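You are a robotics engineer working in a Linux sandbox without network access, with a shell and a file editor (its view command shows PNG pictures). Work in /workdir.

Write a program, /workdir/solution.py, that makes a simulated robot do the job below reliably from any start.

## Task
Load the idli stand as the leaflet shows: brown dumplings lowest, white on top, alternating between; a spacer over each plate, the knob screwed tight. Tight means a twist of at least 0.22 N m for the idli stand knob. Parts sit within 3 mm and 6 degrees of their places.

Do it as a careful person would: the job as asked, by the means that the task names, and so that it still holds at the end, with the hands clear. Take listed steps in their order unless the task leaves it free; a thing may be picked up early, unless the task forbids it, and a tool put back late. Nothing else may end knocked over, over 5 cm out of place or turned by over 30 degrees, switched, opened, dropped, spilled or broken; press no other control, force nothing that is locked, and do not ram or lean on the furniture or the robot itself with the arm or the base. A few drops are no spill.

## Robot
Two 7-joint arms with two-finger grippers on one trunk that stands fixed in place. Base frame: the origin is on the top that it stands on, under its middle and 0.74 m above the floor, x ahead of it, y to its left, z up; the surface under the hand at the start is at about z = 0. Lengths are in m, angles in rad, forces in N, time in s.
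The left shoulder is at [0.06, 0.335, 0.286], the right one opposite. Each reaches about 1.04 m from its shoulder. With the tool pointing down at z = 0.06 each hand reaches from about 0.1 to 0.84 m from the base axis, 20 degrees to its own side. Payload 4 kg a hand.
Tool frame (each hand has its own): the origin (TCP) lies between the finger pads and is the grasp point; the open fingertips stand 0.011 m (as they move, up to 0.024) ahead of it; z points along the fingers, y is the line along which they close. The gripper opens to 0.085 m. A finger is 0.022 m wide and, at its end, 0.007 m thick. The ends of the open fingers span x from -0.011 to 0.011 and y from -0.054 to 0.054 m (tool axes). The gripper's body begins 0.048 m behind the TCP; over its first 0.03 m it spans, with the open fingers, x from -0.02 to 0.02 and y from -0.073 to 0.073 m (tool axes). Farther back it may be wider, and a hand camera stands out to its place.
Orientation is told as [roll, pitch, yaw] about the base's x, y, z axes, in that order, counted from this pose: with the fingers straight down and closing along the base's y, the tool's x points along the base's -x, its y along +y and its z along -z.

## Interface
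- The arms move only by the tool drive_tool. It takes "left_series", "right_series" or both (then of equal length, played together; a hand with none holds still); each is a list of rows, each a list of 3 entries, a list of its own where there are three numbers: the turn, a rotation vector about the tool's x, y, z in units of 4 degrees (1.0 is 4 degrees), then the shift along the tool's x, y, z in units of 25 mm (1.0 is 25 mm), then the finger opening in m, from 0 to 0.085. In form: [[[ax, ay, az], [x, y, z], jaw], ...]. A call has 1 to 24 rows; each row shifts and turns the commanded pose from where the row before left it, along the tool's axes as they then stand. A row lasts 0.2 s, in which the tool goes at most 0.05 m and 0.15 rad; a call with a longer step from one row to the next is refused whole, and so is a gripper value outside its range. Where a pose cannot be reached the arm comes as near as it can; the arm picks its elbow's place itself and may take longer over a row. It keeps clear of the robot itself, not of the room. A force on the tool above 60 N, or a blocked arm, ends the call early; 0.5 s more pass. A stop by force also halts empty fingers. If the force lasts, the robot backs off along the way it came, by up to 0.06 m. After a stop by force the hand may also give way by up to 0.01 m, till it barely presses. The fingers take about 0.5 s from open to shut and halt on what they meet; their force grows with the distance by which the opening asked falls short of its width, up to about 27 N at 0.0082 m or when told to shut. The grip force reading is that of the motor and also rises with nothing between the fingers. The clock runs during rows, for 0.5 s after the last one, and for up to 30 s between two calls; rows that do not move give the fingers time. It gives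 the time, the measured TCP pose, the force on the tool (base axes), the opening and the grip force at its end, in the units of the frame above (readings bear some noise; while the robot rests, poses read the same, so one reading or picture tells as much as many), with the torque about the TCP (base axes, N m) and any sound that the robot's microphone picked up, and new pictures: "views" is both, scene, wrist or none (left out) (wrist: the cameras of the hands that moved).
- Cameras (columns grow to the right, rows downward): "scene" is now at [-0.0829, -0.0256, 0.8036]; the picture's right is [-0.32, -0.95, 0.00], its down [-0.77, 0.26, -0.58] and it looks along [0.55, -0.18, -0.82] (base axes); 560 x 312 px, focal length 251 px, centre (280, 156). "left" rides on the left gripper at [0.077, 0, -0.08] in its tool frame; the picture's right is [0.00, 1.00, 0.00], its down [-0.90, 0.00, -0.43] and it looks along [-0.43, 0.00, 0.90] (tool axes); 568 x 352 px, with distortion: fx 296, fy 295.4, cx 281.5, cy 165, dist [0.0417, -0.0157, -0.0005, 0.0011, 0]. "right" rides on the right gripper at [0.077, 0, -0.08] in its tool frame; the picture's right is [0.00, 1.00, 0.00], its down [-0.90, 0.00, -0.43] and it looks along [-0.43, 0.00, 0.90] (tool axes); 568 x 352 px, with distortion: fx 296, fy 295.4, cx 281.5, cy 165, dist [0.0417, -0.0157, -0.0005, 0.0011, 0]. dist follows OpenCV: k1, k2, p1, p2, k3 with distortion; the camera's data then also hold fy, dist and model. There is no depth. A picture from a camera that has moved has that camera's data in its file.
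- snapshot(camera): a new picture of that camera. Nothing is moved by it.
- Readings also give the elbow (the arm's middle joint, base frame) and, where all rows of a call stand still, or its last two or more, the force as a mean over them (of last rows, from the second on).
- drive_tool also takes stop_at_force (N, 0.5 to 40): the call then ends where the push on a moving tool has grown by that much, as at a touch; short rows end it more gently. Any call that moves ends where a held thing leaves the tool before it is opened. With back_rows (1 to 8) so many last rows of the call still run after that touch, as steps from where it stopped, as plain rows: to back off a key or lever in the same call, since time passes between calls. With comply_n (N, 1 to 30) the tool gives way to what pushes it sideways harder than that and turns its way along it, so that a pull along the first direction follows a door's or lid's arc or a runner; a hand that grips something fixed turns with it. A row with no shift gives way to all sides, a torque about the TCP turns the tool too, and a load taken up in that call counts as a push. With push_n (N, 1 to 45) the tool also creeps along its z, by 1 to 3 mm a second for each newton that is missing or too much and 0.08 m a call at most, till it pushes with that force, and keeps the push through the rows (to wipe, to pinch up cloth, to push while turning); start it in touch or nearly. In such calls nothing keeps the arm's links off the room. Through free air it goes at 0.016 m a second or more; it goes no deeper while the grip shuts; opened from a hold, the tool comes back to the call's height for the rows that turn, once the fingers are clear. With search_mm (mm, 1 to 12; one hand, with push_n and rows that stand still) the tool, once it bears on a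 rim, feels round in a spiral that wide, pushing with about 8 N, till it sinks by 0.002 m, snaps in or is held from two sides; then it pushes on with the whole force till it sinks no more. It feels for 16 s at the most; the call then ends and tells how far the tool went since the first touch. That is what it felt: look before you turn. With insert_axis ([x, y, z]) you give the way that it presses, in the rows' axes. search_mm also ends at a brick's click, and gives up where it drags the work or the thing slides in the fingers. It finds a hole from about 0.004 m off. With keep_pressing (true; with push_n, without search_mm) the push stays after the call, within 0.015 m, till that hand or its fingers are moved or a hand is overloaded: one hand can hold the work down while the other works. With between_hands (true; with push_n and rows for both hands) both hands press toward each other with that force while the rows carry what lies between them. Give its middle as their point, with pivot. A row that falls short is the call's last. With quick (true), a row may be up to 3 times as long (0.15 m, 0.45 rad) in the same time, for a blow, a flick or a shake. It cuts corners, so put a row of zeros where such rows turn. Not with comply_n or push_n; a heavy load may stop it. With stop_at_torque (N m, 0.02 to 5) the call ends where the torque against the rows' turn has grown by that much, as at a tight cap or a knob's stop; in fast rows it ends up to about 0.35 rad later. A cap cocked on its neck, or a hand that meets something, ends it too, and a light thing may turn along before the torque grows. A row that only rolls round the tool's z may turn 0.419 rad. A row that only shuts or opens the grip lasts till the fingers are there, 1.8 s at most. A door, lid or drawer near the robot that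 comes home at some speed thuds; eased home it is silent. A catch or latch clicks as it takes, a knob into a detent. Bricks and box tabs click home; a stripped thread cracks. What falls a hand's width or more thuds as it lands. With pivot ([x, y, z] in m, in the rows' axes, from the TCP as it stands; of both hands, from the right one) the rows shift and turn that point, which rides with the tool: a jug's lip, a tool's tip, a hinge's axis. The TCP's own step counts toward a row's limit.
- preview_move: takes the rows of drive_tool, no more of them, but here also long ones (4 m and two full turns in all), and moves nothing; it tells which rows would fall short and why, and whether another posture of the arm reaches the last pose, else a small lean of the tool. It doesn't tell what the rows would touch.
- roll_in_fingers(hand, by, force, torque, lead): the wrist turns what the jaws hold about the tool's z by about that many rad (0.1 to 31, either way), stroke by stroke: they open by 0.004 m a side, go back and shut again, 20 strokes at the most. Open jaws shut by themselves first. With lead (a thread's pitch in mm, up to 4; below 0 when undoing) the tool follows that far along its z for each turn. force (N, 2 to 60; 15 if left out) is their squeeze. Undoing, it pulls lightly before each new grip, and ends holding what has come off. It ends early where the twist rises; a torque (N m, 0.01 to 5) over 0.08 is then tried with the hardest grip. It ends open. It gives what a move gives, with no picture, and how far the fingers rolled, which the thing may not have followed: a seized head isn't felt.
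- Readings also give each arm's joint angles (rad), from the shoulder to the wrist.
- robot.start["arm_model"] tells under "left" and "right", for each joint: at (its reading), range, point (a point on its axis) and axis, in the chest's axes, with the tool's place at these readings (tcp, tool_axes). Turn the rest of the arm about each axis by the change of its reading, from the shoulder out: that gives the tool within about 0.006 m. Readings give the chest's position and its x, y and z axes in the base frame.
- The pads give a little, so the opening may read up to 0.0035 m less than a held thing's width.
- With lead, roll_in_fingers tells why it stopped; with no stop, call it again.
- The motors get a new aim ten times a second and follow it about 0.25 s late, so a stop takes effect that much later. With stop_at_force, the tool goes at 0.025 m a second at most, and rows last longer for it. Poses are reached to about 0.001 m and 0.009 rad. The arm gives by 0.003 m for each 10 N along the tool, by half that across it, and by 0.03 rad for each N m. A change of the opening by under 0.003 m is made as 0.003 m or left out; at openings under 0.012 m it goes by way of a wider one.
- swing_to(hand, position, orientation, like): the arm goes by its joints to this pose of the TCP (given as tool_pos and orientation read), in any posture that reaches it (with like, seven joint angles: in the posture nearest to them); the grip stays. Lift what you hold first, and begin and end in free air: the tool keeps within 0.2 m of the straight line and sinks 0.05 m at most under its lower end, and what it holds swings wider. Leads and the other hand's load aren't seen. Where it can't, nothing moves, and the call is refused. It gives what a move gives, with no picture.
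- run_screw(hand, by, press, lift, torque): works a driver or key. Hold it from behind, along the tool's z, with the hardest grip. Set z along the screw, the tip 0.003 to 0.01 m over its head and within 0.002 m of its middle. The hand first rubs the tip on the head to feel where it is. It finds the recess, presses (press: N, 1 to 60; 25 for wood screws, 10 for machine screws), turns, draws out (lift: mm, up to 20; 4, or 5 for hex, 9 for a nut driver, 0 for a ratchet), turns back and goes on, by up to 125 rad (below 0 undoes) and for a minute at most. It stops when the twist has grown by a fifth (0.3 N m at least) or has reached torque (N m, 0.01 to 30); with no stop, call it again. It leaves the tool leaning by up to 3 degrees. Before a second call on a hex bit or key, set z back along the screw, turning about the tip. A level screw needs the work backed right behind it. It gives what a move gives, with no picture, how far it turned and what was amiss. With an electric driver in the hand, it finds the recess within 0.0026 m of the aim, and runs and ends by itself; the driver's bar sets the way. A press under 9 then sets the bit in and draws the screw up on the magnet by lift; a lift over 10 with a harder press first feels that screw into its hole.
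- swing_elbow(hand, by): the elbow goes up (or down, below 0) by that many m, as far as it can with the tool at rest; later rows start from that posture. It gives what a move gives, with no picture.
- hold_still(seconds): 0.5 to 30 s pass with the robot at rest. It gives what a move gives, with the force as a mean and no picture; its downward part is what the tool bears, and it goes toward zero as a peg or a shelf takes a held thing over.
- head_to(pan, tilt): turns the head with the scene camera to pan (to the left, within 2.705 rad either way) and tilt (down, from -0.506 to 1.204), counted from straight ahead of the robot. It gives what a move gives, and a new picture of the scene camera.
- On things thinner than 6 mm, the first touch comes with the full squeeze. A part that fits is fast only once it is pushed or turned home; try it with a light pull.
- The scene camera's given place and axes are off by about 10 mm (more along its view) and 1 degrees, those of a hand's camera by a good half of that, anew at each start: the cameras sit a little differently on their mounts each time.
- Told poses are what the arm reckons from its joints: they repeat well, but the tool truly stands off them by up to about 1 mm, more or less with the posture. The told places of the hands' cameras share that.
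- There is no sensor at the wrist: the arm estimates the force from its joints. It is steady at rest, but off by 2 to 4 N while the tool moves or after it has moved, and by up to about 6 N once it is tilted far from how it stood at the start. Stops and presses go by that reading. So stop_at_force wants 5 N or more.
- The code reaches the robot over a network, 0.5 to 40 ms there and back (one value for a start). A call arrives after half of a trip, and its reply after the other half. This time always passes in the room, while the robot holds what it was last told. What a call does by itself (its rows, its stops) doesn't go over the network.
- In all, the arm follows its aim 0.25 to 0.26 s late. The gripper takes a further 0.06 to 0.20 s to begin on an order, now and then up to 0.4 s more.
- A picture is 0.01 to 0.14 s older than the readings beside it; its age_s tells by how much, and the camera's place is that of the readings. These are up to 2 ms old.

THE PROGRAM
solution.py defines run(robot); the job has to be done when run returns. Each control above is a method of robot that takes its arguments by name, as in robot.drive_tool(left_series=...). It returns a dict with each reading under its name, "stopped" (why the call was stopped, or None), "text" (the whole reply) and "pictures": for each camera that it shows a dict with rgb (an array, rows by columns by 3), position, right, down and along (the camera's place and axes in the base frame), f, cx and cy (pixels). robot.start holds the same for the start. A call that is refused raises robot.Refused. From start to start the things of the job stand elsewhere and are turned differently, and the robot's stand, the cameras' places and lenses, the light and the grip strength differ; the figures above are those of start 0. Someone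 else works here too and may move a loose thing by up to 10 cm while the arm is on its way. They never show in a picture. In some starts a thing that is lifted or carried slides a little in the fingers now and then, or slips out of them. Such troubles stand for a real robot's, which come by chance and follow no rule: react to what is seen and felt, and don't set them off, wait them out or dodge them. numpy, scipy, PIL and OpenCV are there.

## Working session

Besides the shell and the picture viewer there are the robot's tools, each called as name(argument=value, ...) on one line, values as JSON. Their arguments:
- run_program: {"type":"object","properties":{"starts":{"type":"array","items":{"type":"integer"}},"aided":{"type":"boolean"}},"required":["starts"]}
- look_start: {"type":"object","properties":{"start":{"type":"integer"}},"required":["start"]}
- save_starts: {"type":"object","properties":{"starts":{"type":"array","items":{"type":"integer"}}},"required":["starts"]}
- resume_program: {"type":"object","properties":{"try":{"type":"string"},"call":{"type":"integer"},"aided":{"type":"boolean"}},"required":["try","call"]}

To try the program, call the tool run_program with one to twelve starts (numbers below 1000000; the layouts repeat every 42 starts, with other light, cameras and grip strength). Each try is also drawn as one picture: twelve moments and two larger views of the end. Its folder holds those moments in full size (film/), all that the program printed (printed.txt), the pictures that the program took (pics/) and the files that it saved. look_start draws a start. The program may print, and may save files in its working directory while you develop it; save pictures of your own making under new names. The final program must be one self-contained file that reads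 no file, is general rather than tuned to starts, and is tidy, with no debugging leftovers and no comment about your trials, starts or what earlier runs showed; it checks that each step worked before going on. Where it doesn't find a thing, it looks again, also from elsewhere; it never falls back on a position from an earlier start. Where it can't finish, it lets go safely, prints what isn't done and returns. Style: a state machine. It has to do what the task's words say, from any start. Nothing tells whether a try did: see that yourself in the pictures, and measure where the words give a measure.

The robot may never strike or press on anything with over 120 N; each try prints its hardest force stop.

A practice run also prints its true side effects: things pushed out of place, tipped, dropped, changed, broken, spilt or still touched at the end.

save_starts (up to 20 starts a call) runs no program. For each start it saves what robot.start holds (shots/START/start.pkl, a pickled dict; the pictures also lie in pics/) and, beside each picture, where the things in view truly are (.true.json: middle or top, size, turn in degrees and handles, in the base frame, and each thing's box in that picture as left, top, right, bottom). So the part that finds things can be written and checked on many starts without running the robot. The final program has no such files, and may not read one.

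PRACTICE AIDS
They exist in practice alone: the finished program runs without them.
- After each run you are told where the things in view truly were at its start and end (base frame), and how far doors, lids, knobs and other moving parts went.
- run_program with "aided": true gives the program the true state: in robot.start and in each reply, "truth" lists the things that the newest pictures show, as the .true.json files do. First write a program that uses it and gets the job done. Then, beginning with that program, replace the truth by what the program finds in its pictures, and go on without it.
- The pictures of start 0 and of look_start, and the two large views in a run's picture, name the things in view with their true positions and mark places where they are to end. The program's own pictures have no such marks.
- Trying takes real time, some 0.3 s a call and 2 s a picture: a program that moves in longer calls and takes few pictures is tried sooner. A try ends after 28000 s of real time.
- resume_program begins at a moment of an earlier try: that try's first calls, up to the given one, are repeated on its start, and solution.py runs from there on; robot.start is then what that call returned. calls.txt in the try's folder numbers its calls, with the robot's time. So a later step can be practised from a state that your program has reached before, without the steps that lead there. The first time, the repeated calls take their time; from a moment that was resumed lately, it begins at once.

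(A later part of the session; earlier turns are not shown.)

```bash
cd /workdir; cat src/g_plan.py src/h_world.py
```

```text
# ---------------------------------------------------------------- obstacles and planning

class Obstacles:
    """The table's top, upright cylinders, convex solids and balls."""

    def __init__(self):
        self.posts, self.solids, self.balls = [], [], []

    def add_solid(self, patch, faces, margin):
        """A convex solid from (outward normal, point on the face) pairs in a patch's frame."""
        normals = np.array([np.divide(n, np.linalg.norm(n)) for n, _ in faces]) @ turn(2, patch.heading).T
        points = patch.world([point for _, point in faces])
        self.solids.append((normals, (normals * points).sum(1) + margin))

    def add_box(self, patch, top, margin, lean=0.0):
        """A box on a patch; its face on the -y side leans back by `lean` over its height."""
        x, y = patch.size / 2
        self.add_solid(patch, [((1, 0, 0), (x, 0, 0)), ((-1, 0, 0), (-x, 0, 0)), ((0, 1, 0), (0, y, 0)),
                               ((0, -top, lean), (0, -y, 0)), ((0, 0, 1), (0, 0, top))], margin)

    def clearance(self, balls, posts=()):
        """The least distance of any of the balls (..., n, 4) from the obstacles and further posts."""
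        balls = np.asarray(balls, np.float32)
        x, y, z = balls[..., 0], balls[..., 1], balls[..., 2]
        least = z.copy()
        for px, py, radius, top in np.array(self.posts + list(posts), np.float32).reshape(-1, 4):
            aside, above = np.hypot(x - px, y - py) - radius, z - top
            outside = np.hypot(np.maximum(aside, 0), np.maximum(above, 0))
            least = np.minimum(least, outside + np.minimum(np.maximum(aside, above), 0))
        for normals, offsets in self.solids:
            least = np.minimum(least, np.max([balls[..., :3] @ n - d for n, d in zip(normals, offsets)], 0))
        for bx, by, bz, radius in np.array(self.balls, np.float32).reshape(-1, 4):
            least = np.minimum(least, np.sqrt((x - bx) ** 2 + (y - by) ** 2 + (z - bz) ** 2) - radius)
        return np.nan_to_num((least - balls[..., 3]).min(-1), nan=-1.0)


def own_column(arm):
    """The arm's fixed lower part, which its hand has to keep off."""
    return [(*arm.shoulder[:2], 0.060, 0.20), (*arm.shoulder[:2], 0.066, arm.shoulder[2] + 0.06)]


def arm_clearance(arm, obstacles, joints, hand):
    position, axes, elbow, wrist = arm.forward(joints)
    return np.minimum(obstacles.clearance(arm.link_balls(elbow, wrist)),
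                      obstacles.clearance(carried(hand, position, axes), own_column(arm)))


@dataclass
class Postures:
    """For each of some tool paths and each wrist branch, the best way for an arm to follow it."""
    cost: np.ndarray        # (paths, 2); inf where there is none
    joints: np.ndarray      # (paths, 2, 7) at the last point of the path


def postures(arm, obstacles, points, axes, hand, room=0.002):
    """Rates straight tool paths, given as points (paths, n, 3) with fixed tool axes (paths, 3, 3)."""
    twists, flips = np.array([0, 0.35, -0.35, 0.7, -0.7, 1.1, -1.1]), np.array([1, -1])
    joints = arm.inverse(points[:, None, None], axes[:, None, None, None],
                         twists[:, None], flips[:, None, None])
    slack = arm.slack(joints).min(-1)
    with np.errstate(invalid="ignore"):
        jump = np.abs(np.diff(joints, axis=-2)).max((-1, -2), initial=0)
        fine = (slack > 0.1) & (jump < 0.8)
    cost = np.full(fine.shape, np.inf)
    paths = np.flatnonzero(fine.any((1, 2)))
    if len(paths):
        spare = np.full(len(points), -1.0)
        spare[paths] = obstacles.clearance(carried(hand, points[paths], axes[paths, None]),
                                           own_column(arm)).min(-1)
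        fine &= (spare > room)[:, None, None]
        path, _, twist = np.nonzero(fine)
        good = joints[fine]
        links = obstacles.clearance(arm.link_balls(*arm.forward(good)[2:])).min(-1, initial=1)

        def short(value, enough):
            return np.maximum(0, 1 - value / enough) ** 2

        cost[fine] = np.where(links < 0.005, np.inf, (
            3 * short(slack[fine], 0.5) + 3 * short(good[..., 3].min(-1), 0.8)
            + 2 * short(np.abs(good[..., 5]).min(-1), 0.45) + 3 * short(spare[path], 0.015)
            + 2 * short(links, 0.06) + 0.4 * twists[twist] ** 2 + 0.5 * jump[fine]))
    best = cost.argmin(-1)[..., None]
    return Postures(np.take_along_axis(cost, best, -1)[..., 0],
                    np.take_along_axis(joints[..., -1, :], best[..., None], -2)[..., 0, :])


def travel_cost(a, b):
    """A measure for the swing between two sets of joint angles."""
    return np.sqrt((((a - b) * [1.5, 1.5, 1.2, 1.0, 0.7, 0.7, 0.4]) ** 2).sum(-1))


def joint_line(a, b, step=0.035):
    return np.linspace(a, b, 2 + int(travel_cost(a, b) / step))


def route(arm, obstacles, start, goal, hand, upright=None):
    """Joint angles to swing through from start to goal, or None.

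    With `upright`, a direction in the tool frame, that direction is kept pointing roughly up.
    """
    ends = arm_clearance(arm, obstacles, np.array([start, goal]), hand)

    def passable(joints, tilt):
        need = np.minimum(0.022, np.minimum(ends[0] - 0.002 + 0.04 * travel_cost(joints, start),
                                            ends[1] - 0.002 + 0.04 * travel_cost(joints, goal)))
        fine = arm_clearance(arm, obstacles, joints, hand) > need
        return fine if upright is None else fine & ((arm.forward(joints)[1] @ upright)[:, 2] > np.cos(tilt))

    def raised(joints):
        position, axes = arm.forward(joints)[:2]
        inward = np.r_[(arm.shoulder - position)[:2], 0]
        shifts = np.array([rise * UP + share * inward for rise in (0.06, 0.13, 0.22) for share in (0, 0.2, -0.2)])
        return arm.inverse(position + shifts, axes, joints[2] * arm.sign[2], np.sign(joints[5]))

    random = np.random.default_rng(0)
    for tilt, count, spread in ((20 * DEG, 150, 0.25), (45 * DEG, 300, 0.5), (np.pi, 500, 0.9)):
        between = start + random.random((count, 1)) * (goal - start) + random.normal(0, spread, (count, 7))
        nodes = np.vstack([raised(start), raised(goal), between])
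        nodes = nodes[arm.slack(nodes) > 0.1]
        nodes = np.vstack([start, goal, nodes[passable(nodes, tilt)][:70]])
        lengths = travel_cost(nodes[:, None], nodes[None]) + 0.3
        checked = set()
        for _ in range(250):
            distance, before = dijkstra(lengths, indices=1, return_predecessors=True)
            if not np.isfinite(distance[0]):
                break
            path = [0]
            while path[-1] != 1:
                path.append(before[path[-1]])
            for a, b in zip(path, path[1:]):
                if (a, b) not in checked and not passable(joint_line(nodes[a], nodes[b])[1:], tilt).all():
                    lengths[a, b] = lengths[b, a] = np.inf
                    break
                checked.add((a, b))
            else:
                return [stop for a, b in zip(path, path[1:]) for stop in short_swings(arm, nodes[a], nodes[b])]
    return None


def short_swings(arm, a, b):
    """Splits a swing until the tool stays close to the straight line in each part."""
    path = arm.forward(np.linspace(a, b, 11))[0]
    stray = np.linalg.norm(path - np.linspace(path[0], path[-1], 11), axis=1).max()
    sag = min(path[0, 2], path[-1, 2]) - path[:, 2].min()
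    if stray < 0.11 and sag < 0.03 and np.abs(a - b).max() < 2.6:
        return [b]
    return short_swings(arm, a, (a + b) / 2) + short_swings(arm, (a + b) / 2, b)


# ---------------------------------------------------------------- what stands where

HEADINGS = np.arange(36) * 10 * DEG
TRUNK = [(0.0, 0.0, 0.065, 0.03), (0.0, 0.0, 0.060, 0.72), (0.03, 0.0, 0.045, 0.35)]
HEAD = [(-0.05, 0.0, 0.80, 0.13)]
CAMERA = np.array([0.077, 0.0, -0.08])
BETWEEN_FINGERS = turn(1, -21 * DEG) @ UP       # lines of sight in the tool frame
PAST_LOAD = [turn(1, -9 * DEG) @ turn(0, side * 30 * DEG) @ UP for side in (-1, 1)]
SUPPLY = {PLATE: 3, SPACER: 3, KNOB: 1, BROWN: 6, WHITE: 6}


def opposite(side):
    return SIDES[1 - SIDES.index(side)]


@dataclass
class Transfer:
    """One way to take a part and put it somewhere else."""
    cost: float
    side: str
    lean: float
    part: Thing
    goal: Thing
    pick_heading: float
    pick_joints: np.ndarray
    place_joints: np.ndarray


class World:
    """The program's picture of the table, and the planning that rests on it."""

    def __init__(self, arms):
        self.arms = arms
        self.table = self.leaflet = self.tray = self.stand = None
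        self.loose = []         # parts that lie about
        self.stack = []         # parts that are on the stand
        self.parked = {}        # side: joint angles at which that arm waits

    def things(self):
        return self.loose + self.stack + ([self.stand] if self.stand else [])

    def top(self):
        """The highest plate on the stand, or the bare stand."""
        return ([self.stand] + [part for part in self.stack if part.kind is PLATE])[-1]

    def lacking(self, kind):
        return SUPPLY[kind] - sum(part.kind is kind for part in self.loose + self.stack)

    def on_stand(self, part):
        return part.kind is not STAND and part.at[2] > 0.015

    def floor(self, point):
        """The height of what a loose part would stand on at a point."""
        return TRAY_FLOOR if point is not None and self.tray and self.tray.inset(point) > 0 else 0.0

    # ------------------------------------------------------------ keeping up to date

    def follow_stand(self, view, new_plate=None, slack=0.0):
        """Finds the stand, its top plate or one just put on; the stack follows a shift of more than `slack`."""
        top = new_plate or self.top()
        if top is None:
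            sighting = next((s for s in spot(view, STAND, lambda _: 0.0) if self.table.inset(s.thing.at) > 0), None)
            self.stand = sighting and sighting.thing
            return sighting
        sighting = find_near(view, top, STACKED if top.kind is PLATE else STANDING, lambda s: in_place(s, top),
                             [part for part in self.loose if part.kind is PLATE and not self.on_stand(part)])
        if sighting is None:
            return None
        if gap(sighting.thing.at, top.at) >= (slack if view.trusted and sighting.shown > 0.5 else 0.012):
            spin = turn(2, sighting.thing.yaw - top.yaw if sighting.holes and not new_plate else 0.0)
            old, new = at_height(top.at, 0), at_height(sighting.thing.at, 0)
            for part in self.stack + [self.stand]:
                part.at, part.axes = new + spin @ (part.at - old), spin @ part.axes
        return sighting

    def observe(self, view):
        """Brings everything up to date with a picture taken by an empty hand."""
        x, y = self.leaflet.size / 2 + 0.004
        view.cover(self.leaflet.world([(a, b, z) for a in np.linspace(-x, x, 9) for b, z in (
            (-y, 0), (y, 0), (LEAFLET_LEAN / 2 - y, LEAFLET_HEIGHT / 2), (LEAFLET_LEAN - y, LEAFLET_HEIGHT))]))
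        sighting = self.follow_stand(view)
        if self.stand:
            cover_rod(view, self.stand)
            if sighting and self.top().kind is PLATE:
                self.find_strays(view)
            for part in self.stack + [self.stand]:
                view.cover(part.place(part.skin(24)))
        for part in [part for part in self.loose if not self.on_stand(part) and view.shows(view.project(part.middle))]:
            sighting = fit(view, part, reach=0.005 if view.trusted else 0.012)
            if not confirmed(sighting):
                if plainly_shows(view, part):
                    self.loose.remove(part)
            elif view.trusted and sighting.shown > 0.55:
                part.at, part.axes = sighting.thing.at, sighting.thing.axes
        for kind, count in SUPPLY.items():
            if sum(part.kind is kind for part in self.stack) < count:
                self.loose += [s.thing for s in spot(view, kind, self.floor) if self.is_new(s.thing)]

    def is_new(self, part):
        """Whether a part that was seen is none of the known ones, and lies where a part can lie."""
        return (self.table.inset(part.at) > 0 and gap(part.at, (0, 0)) > 0.085
                and all(gap(part.at, other.at) > (0.024 if other.kind is part.kind else 0.012) for other in self.loose))

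    def find_strays(self, view):
        """Notes the dumplings that have fallen onto the top plate, into a well or beside one."""
        top = self.top()
        for kind in DUMPLINGS:
            if self.lacking(kind) > 0:
                wells = [Thing(kind, well_of(top, index)) for index in range(4)]
                sightings = [s for well in wells for s in [fit(view, well, reach=0.006)]
                             if in_place(s, well) and s.shown > 0.6 and s.support > 0.8]
                for sighting in sightings + spot(view, kind, lambda _: wells[0].at[2]):
                    part = sighting.thing
                    if gap(part.at, top.at) < PLATE.radius and self.is_new(part) and all(
                            gap(part.at, other.at) > 0.02 or other.at[2] < top.at[2] for other in self.stack):
                        self.loose.append(part)

    # ------------------------------------------------------------ obstacles

    def obstacles(self, other_arm=None, without=()):
        """Everything but the given things; `other_arm` is the (side, joints) of the resting arm."""
        found = Obstacles()
        found.posts += TRUNK
        found.balls += HEAD
        shoulders = self.table.local([arm.shoulder for arm in self.arms.values()])
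        for normal, edge in (((0, 1, 0), self.table.size[1] / 2 - 0.01), ((1, 0, 0), self.table.size[0] / 2 + 0.02),
                             ((-1, 0, 0), self.table.size[0] / 2 + 0.02)):
            wall = np.multiply(normal, max(edge, (shoulders @ normal).max() + 0.11))
            found.add_solid(self.table, [(np.negative(normal), wall)], 0.0)
        found.add_box(self.leaflet, LEAFLET_HEIGHT, 0.006 if self.stand else 0.025, LEAFLET_LEAN)
        if self.stand is None:
            found.add_box(self.table, ROD_TOP, 0.0)
        if self.tray:
            found.add_box(self.tray, TRAY_FLOOR, 0.0)
            for axis in (0, 1):
                for sign in (-1, 1):
                    size, middle = self.tray.size.copy(), np.zeros(3)
                    size[axis], middle[axis] = 0.008, sign * (size[axis] / 2 - 0.004)
                    found.add_box(Patch(self.tray.world(middle), self.tray.heading, size), TRAY_RIM, 0.0)
        for thing in self.things():
            if thing not in without:
                found.posts += thing.posts()
        if other_arm:
            arm = self.arms[other_arm[0]]
            found.posts += own_column(arm)
            position, axes, elbow, wrist = arm.forward(other_arm[1])
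            coarse = np.array([(0.01, 0, z, 0.085) for z in (-0.04, -0.11, -0.18, -0.25)])
            found.balls += list(np.vstack([arm.link_balls(elbow, wrist), carried(coarse, position, axes)])
                                + [0, 0, 0, 0.02])
        return found

    def around(self, side, without=()):
        """The obstacles for one arm while the other one is parked."""
        other = opposite(side)
        return self.obstacles((other, self.parked[other]), without)

    def choose_parking(self):
        """Folds each arm high over its base, turned as far outward as the walls allow."""
        obstacles = self.obstacles()
        for side, arm in self.arms.items():
            outward = np.sign(arm.shoulder[1]) * np.arange(-0.3, 1.21, 0.1)
            joints = np.array([(pan, lift, 0, 1.55 - lift, 0, 1.6, 0)
                               for pan in outward for lift in (-0.15, 0.05, -0.35)]) * arm.sign
            room = arm_clearance(arm, obstacles, joints, hand_balls(0.085))
            away = joints[:, 0] * arm.sign[0] * np.sign(arm.shoulder[1])
            self.parked[side] = joints[np.argmax(np.minimum(room, 0.08) + 0.02 * away - 0.01 * joints[:, 1])]

    def free_spots(self, part):
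        """Places on the table with room round them for this part, the nearest first."""
        points = level_grid(part.at, 0.48, 0.03).reshape(-1, 3)
        radius = part.kind.radius + 0.05
        obstacles = self.obstacles(without=[part])
        obstacles.posts += [post for arm in self.arms.values() for post in own_column(arm)]
        obstacles.posts.append((*self.stand.at[:2], PLATE.radius + 0.06, ROD_TOP))
        rims = points[:, None] + np.vstack([ring(radius - 0.01, 0.012, 16), ring(radius / 2, 0.012, 8)])
        free = obstacles.clearance(np.concatenate([rims, np.full(rims.shape[:2] + (1,), 0.01)], -1)) > 0
        points = points[free & (self.table.inset(points) > radius + 0.03)]
        return points[np.argsort(np.linalg.norm(points - part.at, axis=1))]

    # ------------------------------------------------------------ planning

    def viewpoints(self, side, point, distance, leans, sight=BETWEEN_FINGERS, balls=None):
        """(cost, joints) of the postures from which a hand's camera has a point on a given line of sight."""
        options, obstacles = [], self.around(side)
        for lean in np.multiply(leans, DEG):
            axes = tool_axes(HEADINGS, lean)
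            positions = point - axes @ (CAMERA + distance * sight)
            rated = postures(self.arms[side], obstacles, positions[:, None], axes,
                             hand_balls(0.085) if balls is None else balls, room=0.025)
            slant = np.arccos(np.clip(-UP @ axes[0] @ sight, -1, 1))
            options += [(cost + 2 * slant, joints) for cost, joints
                        in zip(rated.cost.ravel(), rated.joints.reshape(-1, 7)) if np.isfinite(cost)]
        return options

    def hover(self, part):
        """How far above its place a part is brought before it goes straight down."""
        return max(ROD_TOP + 0.025 - part.at[2], 0.07) if self.on_stand(part) else 0.09

    def approaches(self, side, part, lean, headings, obstacles):
        """Rates the straight ways down to the grip on a part."""
        grips = part.at + grip_offset(part.kind, headings, lean)
        rises = np.linspace(0, self.hover(part), 5)[:, None] * UP
        return postures(self.arms[side], obstacles, grips[:, None] + rises, tool_axes(headings, lean),
                        hand_balls(part.kind.clear))

    def keyed(self, goal):
        """Whether it matters how the part is turned at this goal."""
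        return goal.kind is PLATE and self.on_stand(goal) and goal.at[2] > COLLAR_TOP + TIER / 2

    def can_build_at(self, point, ease=4.0):
        """Whether a hand could stand plumb over a stand at this point, to screw the knob on."""
        knob = Thing(KNOB, at_height(point, ROD_TOP))
        free = all(gap(point, part.at) > STAND.radius + part.kind.radius + 0.004 for part in self.loose)
        return (free and self.tray.inset(point) < -STAND.radius - 0.006 or gap(point, self.stand.at) < 0.001) and min(
            self.approaches(side, knob, 0.0, HEADINGS[::3], self.around(side, [self.stand])).cost.min()
            for side in SIDES) < ease

    def stays_in_reach(self, part):
        """Whether a part could still be taken with all plates on the stand."""
        if gap(part.at, self.stand.at) > 0.17:
            return True
        for side in SIDES:
            obstacles = self.around(side, [part])
            obstacles.posts.append((*self.stand.at[:2], PLATE.radius, ROD_TOP - 0.015))
            for lean in np.multiply(part.kind.leans[:1 if part.kind is KNOB else 4], DEG):
                if self.approaches(side, part, lean, HEADINGS, obstacles).cost.min() < 3:
                    return True
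        return False

    def transfers(self, part, goal, joints):
        """The ways to bring a part to a goal, the best first; `joints` is how the arms stand."""
        options = []
        shift = goal.yaw - part.yaw if self.keyed(goal) else 0.0
        leans = (0,) if part.kind is KNOB and self.on_stand(goal) else part.kind.leans
        for side in SIDES:
            obstacles = self.around(side, [part])
            for rank, lean in enumerate(np.multiply(leans, DEG)):
                if options and 0.25 * rank > min(option.cost for option in options):
                    break
                pick = self.approaches(side, part, lean, HEADINGS, obstacles)
                if not np.isfinite(pick.cost).any():
                    continue
                place = self.approaches(side, goal, lean, HEADINGS + shift, obstacles)
                first, second = pick.joints.reshape(-1, 7), place.joints.reshape(-1, 7)
                total = (0.25 * rank + pick.cost.reshape(-1, 1) + place.cost.reshape(1, -1)
                         + 0.1 * travel_cost(first, joints[side])[:, None]
                         + 0.3 * travel_cost(first[:, None], second[None]))
                total = np.nan_to_num(total, nan=np.inf, posinf=np.inf)
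                steps = np.arange(len(first)) // 2
                if self.keyed(goal):
                    total[(steps[:, None] - steps) % (len(HEADINGS) // 4) != 0] = np.inf
                for i in np.argsort(total.min(1))[:3]:
                    j = total[i].argmin()
                    if np.isfinite(total[i, j]):
                        options.append(Transfer(total[i, j], side, lean, part, goal,
                                                HEADINGS[steps[i]], first[i], second[j]))
        return sorted(options, key=lambda option: option.cost)


def cover_rod(view, stand):
    view.cover(stand.place(np.vstack([ring(ROD_RADIUS + 0.001, z, 12) for z in (COLLAR_TOP, ROD_TOP)])))


def plainly_shows(view, part):
    """Whether a picture would have to show the part if it were there."""
    return (view.scale_at(part.middle) > 650 and (view.origin - part.middle) @ UP > gap(view.origin, part.at)
            and view.shows(view.project(part.place(1.15 * part.skin(12)))).mean() > (0.7 if part.kind is PLATE else 0.9))
```

```bash
cd /workdir; cat src/k_rig.py; sed -n 1,230p src/m_job.py
```

```text
# ---------------------------------------------------------------- moving and looking

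ARM_GIVE = 0.0006           # m by which the commanded pose leads the tool for each N of push
SOFT_HOLD = 0.45            # N of grip force that empty fingers at rest do not read
STILL = (np.zeros(3), np.zeros(3))


class Trouble(Exception):
    """A step did not go as planned; the state machine looks again and tries anew."""


def finger_hulls(opening):
    """Corner points, in the tool frame, of convex pieces that cover the fingers in a picture."""
    tip, half = fingertip(opening), opening / 2
    pad = [(x, half + y, tip - z) for x in (-0.0115, 0.0115) for y in (-0.0005, 0.008) for z in (-0.0005, 0.04)]
    link = [(x, y, z) for x in (-0.015, 0.015) for y, z in (
        (half + 0.002, tip - 0.022), (half + 0.016, tip - 0.018), (0.075, -0.055), (half + 0.002, -0.06))]
    return [np.array(piece) * (1, side, 1) for piece in (pad, link) for side in (-1, 1)]


class Hand:
    """One arm with its gripper and camera."""

    def __init__(self, rig, side):
        self.rig, self.side = rig, side
        self.arm = Arm(rig.robot.start, side)
        self.mount = None       # the correction of the camera's told pose, once measured
        self.load = None        # the part that it holds, in the tool frame
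        self.opening = 0.085
        self.aim = self.pose

    def reading(self, name):
        return np.array(self.rig.state[f"{self.side}_{name}"], float)

    @property
    def pose(self):
        return self.reading("tool_pos"), axes_from_angles(self.reading("orientation"))

    @property
    def joints(self):
        return self.reading("joint angles")

    @property
    def width(self):
        return float(self.reading("width"))

    @property
    def held(self):
        """The part that it holds, in the base frame."""
        return self.load.carried_to(*self.pose)

    def feels_load(self):
        """Whether the fingers press on something."""
        return self.width > 0.005 and self.reading("grasp_force") > (SOFT_HOLD if self.load.kind in DUMPLINGS else 10)

    def balls(self):
        return np.vstack([hand_balls(self.width)] + ([self.load.balls()] if self.load else []))

    def play(self, rows, **options):
        """Drives rows of (turn, shift) in tool axes; returns why they were stopped, or None."""
        series = [[np.divide(spin, 4 * DEG).tolist(), np.divide(shift, 0.025).tolist(), self.opening]
                  for spin, shift in rows]
        stopped = None
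        while series and not stopped:
            stopped = self.rig.call("drive_tool", **{f"{self.side}_series": series[:24]}, **options)["stopped"]
            series = series[24:]
        if stopped and self.load and "left the tool" in stopped:
            self.aim = self.pose
            raise Trouble(f"the {self.load.kind.name} slipped")
        return stopped

    def move(self, position, axes=None, step=0.025, **options):
        """Goes straight to a pose. Returns why the move was stopped, or None."""
        start, start_axes = self.aim
        axes = start_axes if axes is None else axes
        spin = rotation_vector(start_axes.T @ axes)
        count = max(1, int(np.ceil(max(np.linalg.norm(position - start) / step, np.linalg.norm(spin) / 0.1))))
        stopped = self.play([(spin / count, (position - start) / count @ start_axes @ rotation(spin * i / count))
                             for i in range(count)], **options)
        there = np.linalg.norm(self.pose[0] - position) < 0.004 and not stopped
        self.aim = (np.array(position), axes) if there else self.pose
        return stopped

    def rise(self, height, **options):
        return self.move(self.aim[0] + height * UP, **options)

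    def reach(self, target, axes=None, point=np.zeros(3), within=0.0006, **options):
        """Brings a point of the tool frame to a target, and corrects what the readings show to be left."""
        axes = self.aim[1] if axes is None else axes
        stopped = self.move(target - axes @ point, axes, **options)
        for tolerance in (0.012, 0.006, 0.004):
            error = target - self.pose[0] - self.pose[1] @ point
            if stopped or np.linalg.norm(error) > tolerance:
                raise Trouble(f"the {self.side} hand did not get there ({stopped or 'it fell short'})")
            if np.abs(error).max() < within:
                break
            stopped = self.move(self.aim[0] + 0.8 * error)

    def grip(self, opening):
        self.opening = float(opening)
        self.play([STILL] * 2)

    def squeeze(self, opening):
        """Closes on something soft and gives the fingers time to come to rest; whether they then feel it."""
        self.opening = opening
        forces = []
        for count in (8, 2, 2, 2, 2):
            forces = [] if self.play([STILL] * count) else forces + [self.reading("grasp_force")]
            if len(forces) > 1 and SOFT_HOLD < max(forces) and max(forces[-2:]) < 4:
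                return True
        return False

    def roll(self, angle, step=0.4, **options):
        """Turns about the tool's z, with any push built up first. Returns whether a rising twist stopped it."""
        count = int(np.ceil(abs(angle) / step))
        push = options.get("push_n", 0)
        still = [STILL] * (4 if push else 0)
        stopped = self.play(still + [(angle / count * UP, np.zeros(3)) for _ in range(count)], **options)
        position, axes = self.pose
        self.aim = (position if stopped else position + ARM_GIVE * push * axes[:, 2] if push else self.aim[0]), axes
        return bool(stopped) and "torque" in stopped

    def roll_left(self, direction):
        """How far the wrist can still roll that way (+1 or -1) about the tool's z."""
        ends = np.sort(self.arm.limits[6] * self.arm.sign[6] * direction)
        return ends[1] - 0.15 - self.joints[6] * self.arm.sign[6] * direction

    def press_down(self, force):
        self.play([STILL] * 4, push_n=force, insert_axis=(-UP @ self.pose[1]).tolist())
        self.aim = self.pose[0] - ARM_GIVE * force * UP, self.aim[1]

    def nudge_down(self, force):
        """Presses down for a moment, then eases off."""
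        before = self.pose[0][2]
        self.press_down(force)
        if self.pose[0][2] < before - 0.003:
            self.aim = self.pose[0], self.aim[1]
        else:
            self.rise(ARM_GIVE * force)

    def swing(self, joints):
        position, axes = self.arm.forward(joints)[:2]
        reply = self.rig.call("swing_to", hand=self.side, position=position.tolist(),
                              orientation=angles_from_axes(axes).tolist(), like=joints.tolist())
        self.aim = position, axes
        if reply["stopped"] or np.linalg.norm(self.pose[0] - position) > 0.008:
            self.aim = self.pose
            raise Trouble(f"the {self.side} arm's swing was stopped ({reply['stopped']})")

    def look(self):
        view = View(self.rig.robot.snapshot(camera=self.side)["pictures"][self.side], self.mount)
        return self.rig.masked(view, self)


class Rig:
    """The robot: its two hands, its head and its latest readings."""

    def __init__(self, robot):
        self.robot = robot
        self.state = robot.start
        self.hands = {side: Hand(self, side) for side in SIDES}

    def call(self, name, **arguments):
        try:
            self.state = getattr(self.robot, name)(**arguments)
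        except self.robot.Refused as refusal:
            raise Trouble(f"{name} was refused ({refusal})") from None
        return self.state

    def masked(self, view, carrier=None):
        """Marks where the robot itself shows in a picture taken by a hand or by the head."""
        view.hide(np.array([(x, y, z, 0.7 * radius) for x, y, radius, top in TRUNK[1:]
                            for z in np.arange(0.02, top, 0.04)] + [(0, 0, 0.01, 0.06)]))
        for hand in self.hands.values():
            view.hide(np.array([(*hand.arm.shoulder[:2], z, 0.05) for z in np.arange(0.02, 0.32, 0.04)]))
            if hand is not carrier:
                view.hide(hand.arm.balls(hand.joints, hand_balls(hand.width)))
        if carrier:
            position, axes = carrier.pose
            for piece in finger_hulls(carrier.width):
                view.cover(position + piece @ axes.T)
        return view

    def look_from_head(self, pan, tilt):
        return self.masked(View(self.call("head_to", pan=pan, tilt=tilt)["pictures"]["scene"]))


# ---------------------------------------------------------------- the job

@dataclass(frozen=True)
class Step:
    """One part of the leaflet's build."""
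    kind: Kind
    tier: int
    well: int = 0

    def __str__(self):
        return "the knob" if self.kind is KNOB else f"{self.kind.name} of tier {self.tier + 1}"


FILLINGS = ((BROWN,) * 4, (BROWN, WHITE) * 2, (WHITE,) * 4)
RECIPE = [step for tier, filling in enumerate(FILLINGS) for step in (
    Step(PLATE, tier), Step(SPACER, tier), *(Step(kind, tier, well) for well, kind in enumerate(filling)))]
RECIPE.append(Step(KNOB, len(FILLINGS)))

MOST_TRIES, MOST_TROUBLES = 12, 60
SNUG = 0.0022               # how near to the middle of its well a dumpling has to be seen
PITCH = 0.00125
SEAT_TWIST, PROOF_TWIST = 0.45, 0.33

State = Enum("State", "SURVEY SEARCH LOCATE CHOOSE CALIBRATE AIM PICK CARRY THREAD FILL SCREW TIGHTEN CHECK "
                      "RECOVER PUT_BACK SET_DOWN FINISH GIVE_UP END")


class Job:
    """The state machine. Each state is the method of that name, and returns the next state."""

    def __init__(self, robot):
        self.rig = Rig(robot)
        self.world = World({side: hand.arm for side, hand in self.rig.hands.items()})
        self.hand = self.rig.hands["right"]     # the hand at work; the other one is parked
        self.plan = None                        # the transfer under way
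        self.done = 0                           # steps of the recipe that are done
        self.tries = 0                          # setbacks at the present step
        self.fumbles = 0                        # setbacks with the part that is in the hand
        self.troubles = 0
        self.hints = []                         # where missing parts were last known to be
        self.written_off = 0                    # parts that the last search did not find
        self.unsure = False                     # whether a part went to the stand and has not been checked
        self.astray = False                     # whether the stand was missed at its place
        self.tight = False                      # whether the knob has borne the proof twist

    def run(self):
        state = State.SURVEY
        while state is not State.END:
            try:
                state = getattr(self, state.name.lower())()
            except Trouble as trouble:
                print(f"{state.name}: {trouble}")
                self.tries += 1
                self.troubles += 1
                if state in (State.FINISH, State.GIVE_UP):
                    state = State.END
                elif self.tries > MOST_TRIES or self.troubles > MOST_TROUBLES:
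                    state = State.GIVE_UP
                else:
                    state = State.RECOVER if self.world.tray else State.SURVEY

    # ------------------------------------------------------------ helpers

    def joints(self):
        return {side: hand.joints for side, hand in self.rig.hands.items()}

    def goal(self):
        """Where the present step's part belongs, by the latest look at the stand."""
        step, top = RECIPE[self.done], self.world.top()
        seat = at_height(top.at, COLLAR_TOP + TIER * step.tier)
        if step.kind is PLATE:
            first = self.world.stack[0] if self.world.stack else top
            return Thing(PLATE, seat, turn(2, first.yaw + 45 * DEG * step.tier))
        if step.kind in DUMPLINGS:
            return Thing(step.kind, well_of(top, step.well))
        return Thing(step.kind, seat + HUB_TOP * UP * (step.kind is SPACER))

    def building(self):
        """Whether the transfer under way goes onto the stand, rather than to a spot on the table."""
        return self.world.on_stand(self.plan.goal)

    def follow(self, hand, goal, obstacles):
        """Swings a hand to a posture; False if there is no free way."""
        if travel_cost(hand.joints, goal) < 0.02:
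            return True
        upright = hand.pose[1].T @ UP if hand.load else None
        stops = route(hand.arm, obstacles, hand.joints, goal, hand.balls(), upright)
        for joints in stops or []:
            hand.swing(joints)
        return stops is not None

    def park(self, hand):
        other, rest = self.rig.hands[opposite(hand.side)], self.world.parked[hand.side]
        if travel_cost(hand.joints, rest) > 0.3 and not self.follow(
                hand, rest, self.world.obstacles((other.side, other.joints))):
            raise Trouble(f"no free way to park the {hand.side} arm")

    def try_travel(self, side, joints):
        """Makes this the hand at work and takes it to a posture; False if there is no free way."""
        self.park(self.rig.hands[opposite(side)])
        self.hand = self.rig.hands[side]
        return self.follow(self.hand, joints, self.world.around(side))

    def travel(self, side, joints):
        if not self.try_travel(side, joints):
            raise Trouble(f"no free way for the {side} arm")

    def look_at(self, point, distance, sides=SIDES, leans=(20, 40, 60)):
        """A picture of a point from above, by the hand that gets one most easily; None if neither does."""
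        options = [(cost + 0.3 * travel_cost(joints, self.rig.hands[side].joints) + (side != self.hand.side),
                    side, joints)
                   for side in sides for cost, joints in self.world.viewpoints(side, point, distance, leans)]
        for _, side, joints in sorted(options, key=lambda option: option[0])[:12:4]:
            if self.try_travel(side, joints):
                return self.hand.look()
        return None

    def aim_anew(self, goal):
        """Gives the held part another goal; False if the hand has no good way down to it."""
        world, hand, plan = self.world, self.hand, self.plan
        headings = HEADINGS
        if world.keyed(goal):
            headings = plan.pick_heading + goal.yaw - plan.part.yaw + np.arange(4) * 90 * DEG
        rated = world.approaches(hand.side, goal, plan.lean, headings, world.around(hand.side))
        costs = np.nan_to_num(rated.cost + 0.3 * travel_cost(rated.joints, hand.joints), nan=np.inf).ravel()
        if costs.min() < 7:
            plan.goal, plan.place_joints = goal, rated.joints.reshape(-1, 7)[costs.argmin()]
        return costs.min() < 7

    def observe(self, view):
        before = list(self.world.loose)
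        self.world.observe(view)
        self.hints += [part.at for part in before if part not in self.world.loose]

    def missing(self):
        return sum(max(self.world.lacking(kind), 0) for kind in SUPPLY) + (self.world.stand is None)

    # ------------------------------------------------------------ getting to know the table

    def survey(self):
        """Finds the table, the leaflet and the tray, and gets both arms out of the way."""
        world = self.world
        views = [self.rig.masked(View(self.rig.robot.snapshot(camera="scene")["pictures"]["scene"]))]
        for hand in self.rig.hands.values():
            hand.move(at_height(hand.pose[0], 0.45), step=0.04)
        views += [self.rig.look_from_head(pan, 0.95) for pan in (-0.7, 0.7, 0.0)]
        world.table, world.leaflet = find_leaflet(views, find_table(views))
        world.choose_parking()
        tray = find_tray(views, world.table.centre, 0.7, 0.006)
        view = self.look_at(world.leaflet.world((0, -LEAFLET_DEPTH / 2, 0)), 0.42)
        if view:
            rough, world.leaflet = world.leaflet, refine_leaflet([view], world.leaflet)
            world.table = Patch(world.table.centre + world.leaflet.centre - rough.centre,
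                                world.leaflet.heading, TABLE_SIZE)
        view = self.look_at(tray.centre, 0.40)
        if view is None:
            raise Trouble("neither hand can look at the tray")
        world.tray = find_tray([view], tray.centre, 0.24, 0.002)
        self.observe(view)
        return State.SEARCH

    def search(self):
        """Looks over the table, closer and from elsewhere each round, until no part is missing."""
        world = self.world
        looks = [(at_height(hint, 0), distance) for distance in (0.30, 0.40) for hint in self.hints[-2:]]
        for distance, columns, rows in ((0.40, (0, -0.3, 0.3), (0.08, -0.18)),
                                        (0.32, (-0.12, 0.12, -0.36, 0.36, -0.56, 0.56), (0.14, -0.08, -0.3))):
            looks += [(world.table.world((x, y, 0)), distance) for x in columns for y in rows]
        for point, distance in looks:
            if not self.missing():
                break
            view = self.look_at(point, distance)
            if view:
                self.observe(view)
        self.hints, self.written_off = [], self.missing()
        if world.stand is None or not self.candidates():
            raise Trouble(f"nothing found for {RECIPE[self.done]}" if world.stand else "the stand is not found")
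        return State.CHOOSE

    def locate(self):
        """Looks for the stand round its last place."""
        world = self.world
        for distance, leans in ((0.42, (20, 40, 60)), (0.34, (20, 40, 60)), (0.48, (0, 20))):
            view = self.look_at(world.top().at, distance, leans=leans)
            if view and world.follow_stand(view):
                self.astray = False
                return State.CHOOSE
        raise Trouble("the stand is not found")

    def calibrate(self):
        """Measures how the camera sits on the hand, from several views of one plate."""
        world, side = self.world, self.plan.side
        plates = [part for part in world.loose + [world.top()] if part.kind is PLATE]
        offers = [(plate, [joints for distance in (0.19, 0.26, 0.37) for cost, joints in world.viewpoints(
            side, plate.middle, distance, (20, 42, 3)) if cost < 4]) for plate in plates]
        plate, choices = max(offers, key=lambda offer: len(offer[1]))
        if len(choices) < 6:
            raise Trouble(f"the {side} hand has no good view of a plate")
        choices, arm = np.array(choices), world.arms[side]
        positions, axes = arm.forward(choices)[:2]
        traits = np.c_[axes[:, :, 0], 2 * axes[:, :, 2], 6 * positions]
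        novelty, views, sightings = np.full(len(choices), 3.0), [], []
        for _ in range(10):
            best = np.argmax(novelty - 0.12 * travel_cost(choices, self.rig.hands[side].joints))
            novelty = np.minimum(novelty, np.linalg.norm(traits - traits[best], axis=1))
            self.travel(side, choices[best])
            view = self.hand.look()
            guess = Thing(PLATE, plate.at, sightings[0].thing.axes) if sightings else plate
            sighting = find_near(view, guess, STACKED, lambda s: recognised(s) and len(s.holes) >= 6)
            if sighting is None or gap(sighting.thing.at, plate.at) > 0.025:
                self.observe(view)
                if plate not in world.things():
                    raise Trouble("the plate to measure the camera by is not where it was")
            else:
                views.append(view)
                sightings.append(sighting)
            if len(views) == 7:
                break
        if len(views) < 4:
            raise Trouble("the plate's holes do not show well enough")
        sightings[0].thing = Thing(PLATE, at_height(sightings[0].thing.at, plate.at[2]), turn(2, sightings[0].thing.yaw))
        mount, scatter = calibrate(views, sightings)
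        if scatter > 1.6:
            raise Trouble("the pictures of the plate disagree")
        self.hand.mount = mount
        return State.CHOOSE

    # ------------------------------------------------------------ deciding
```

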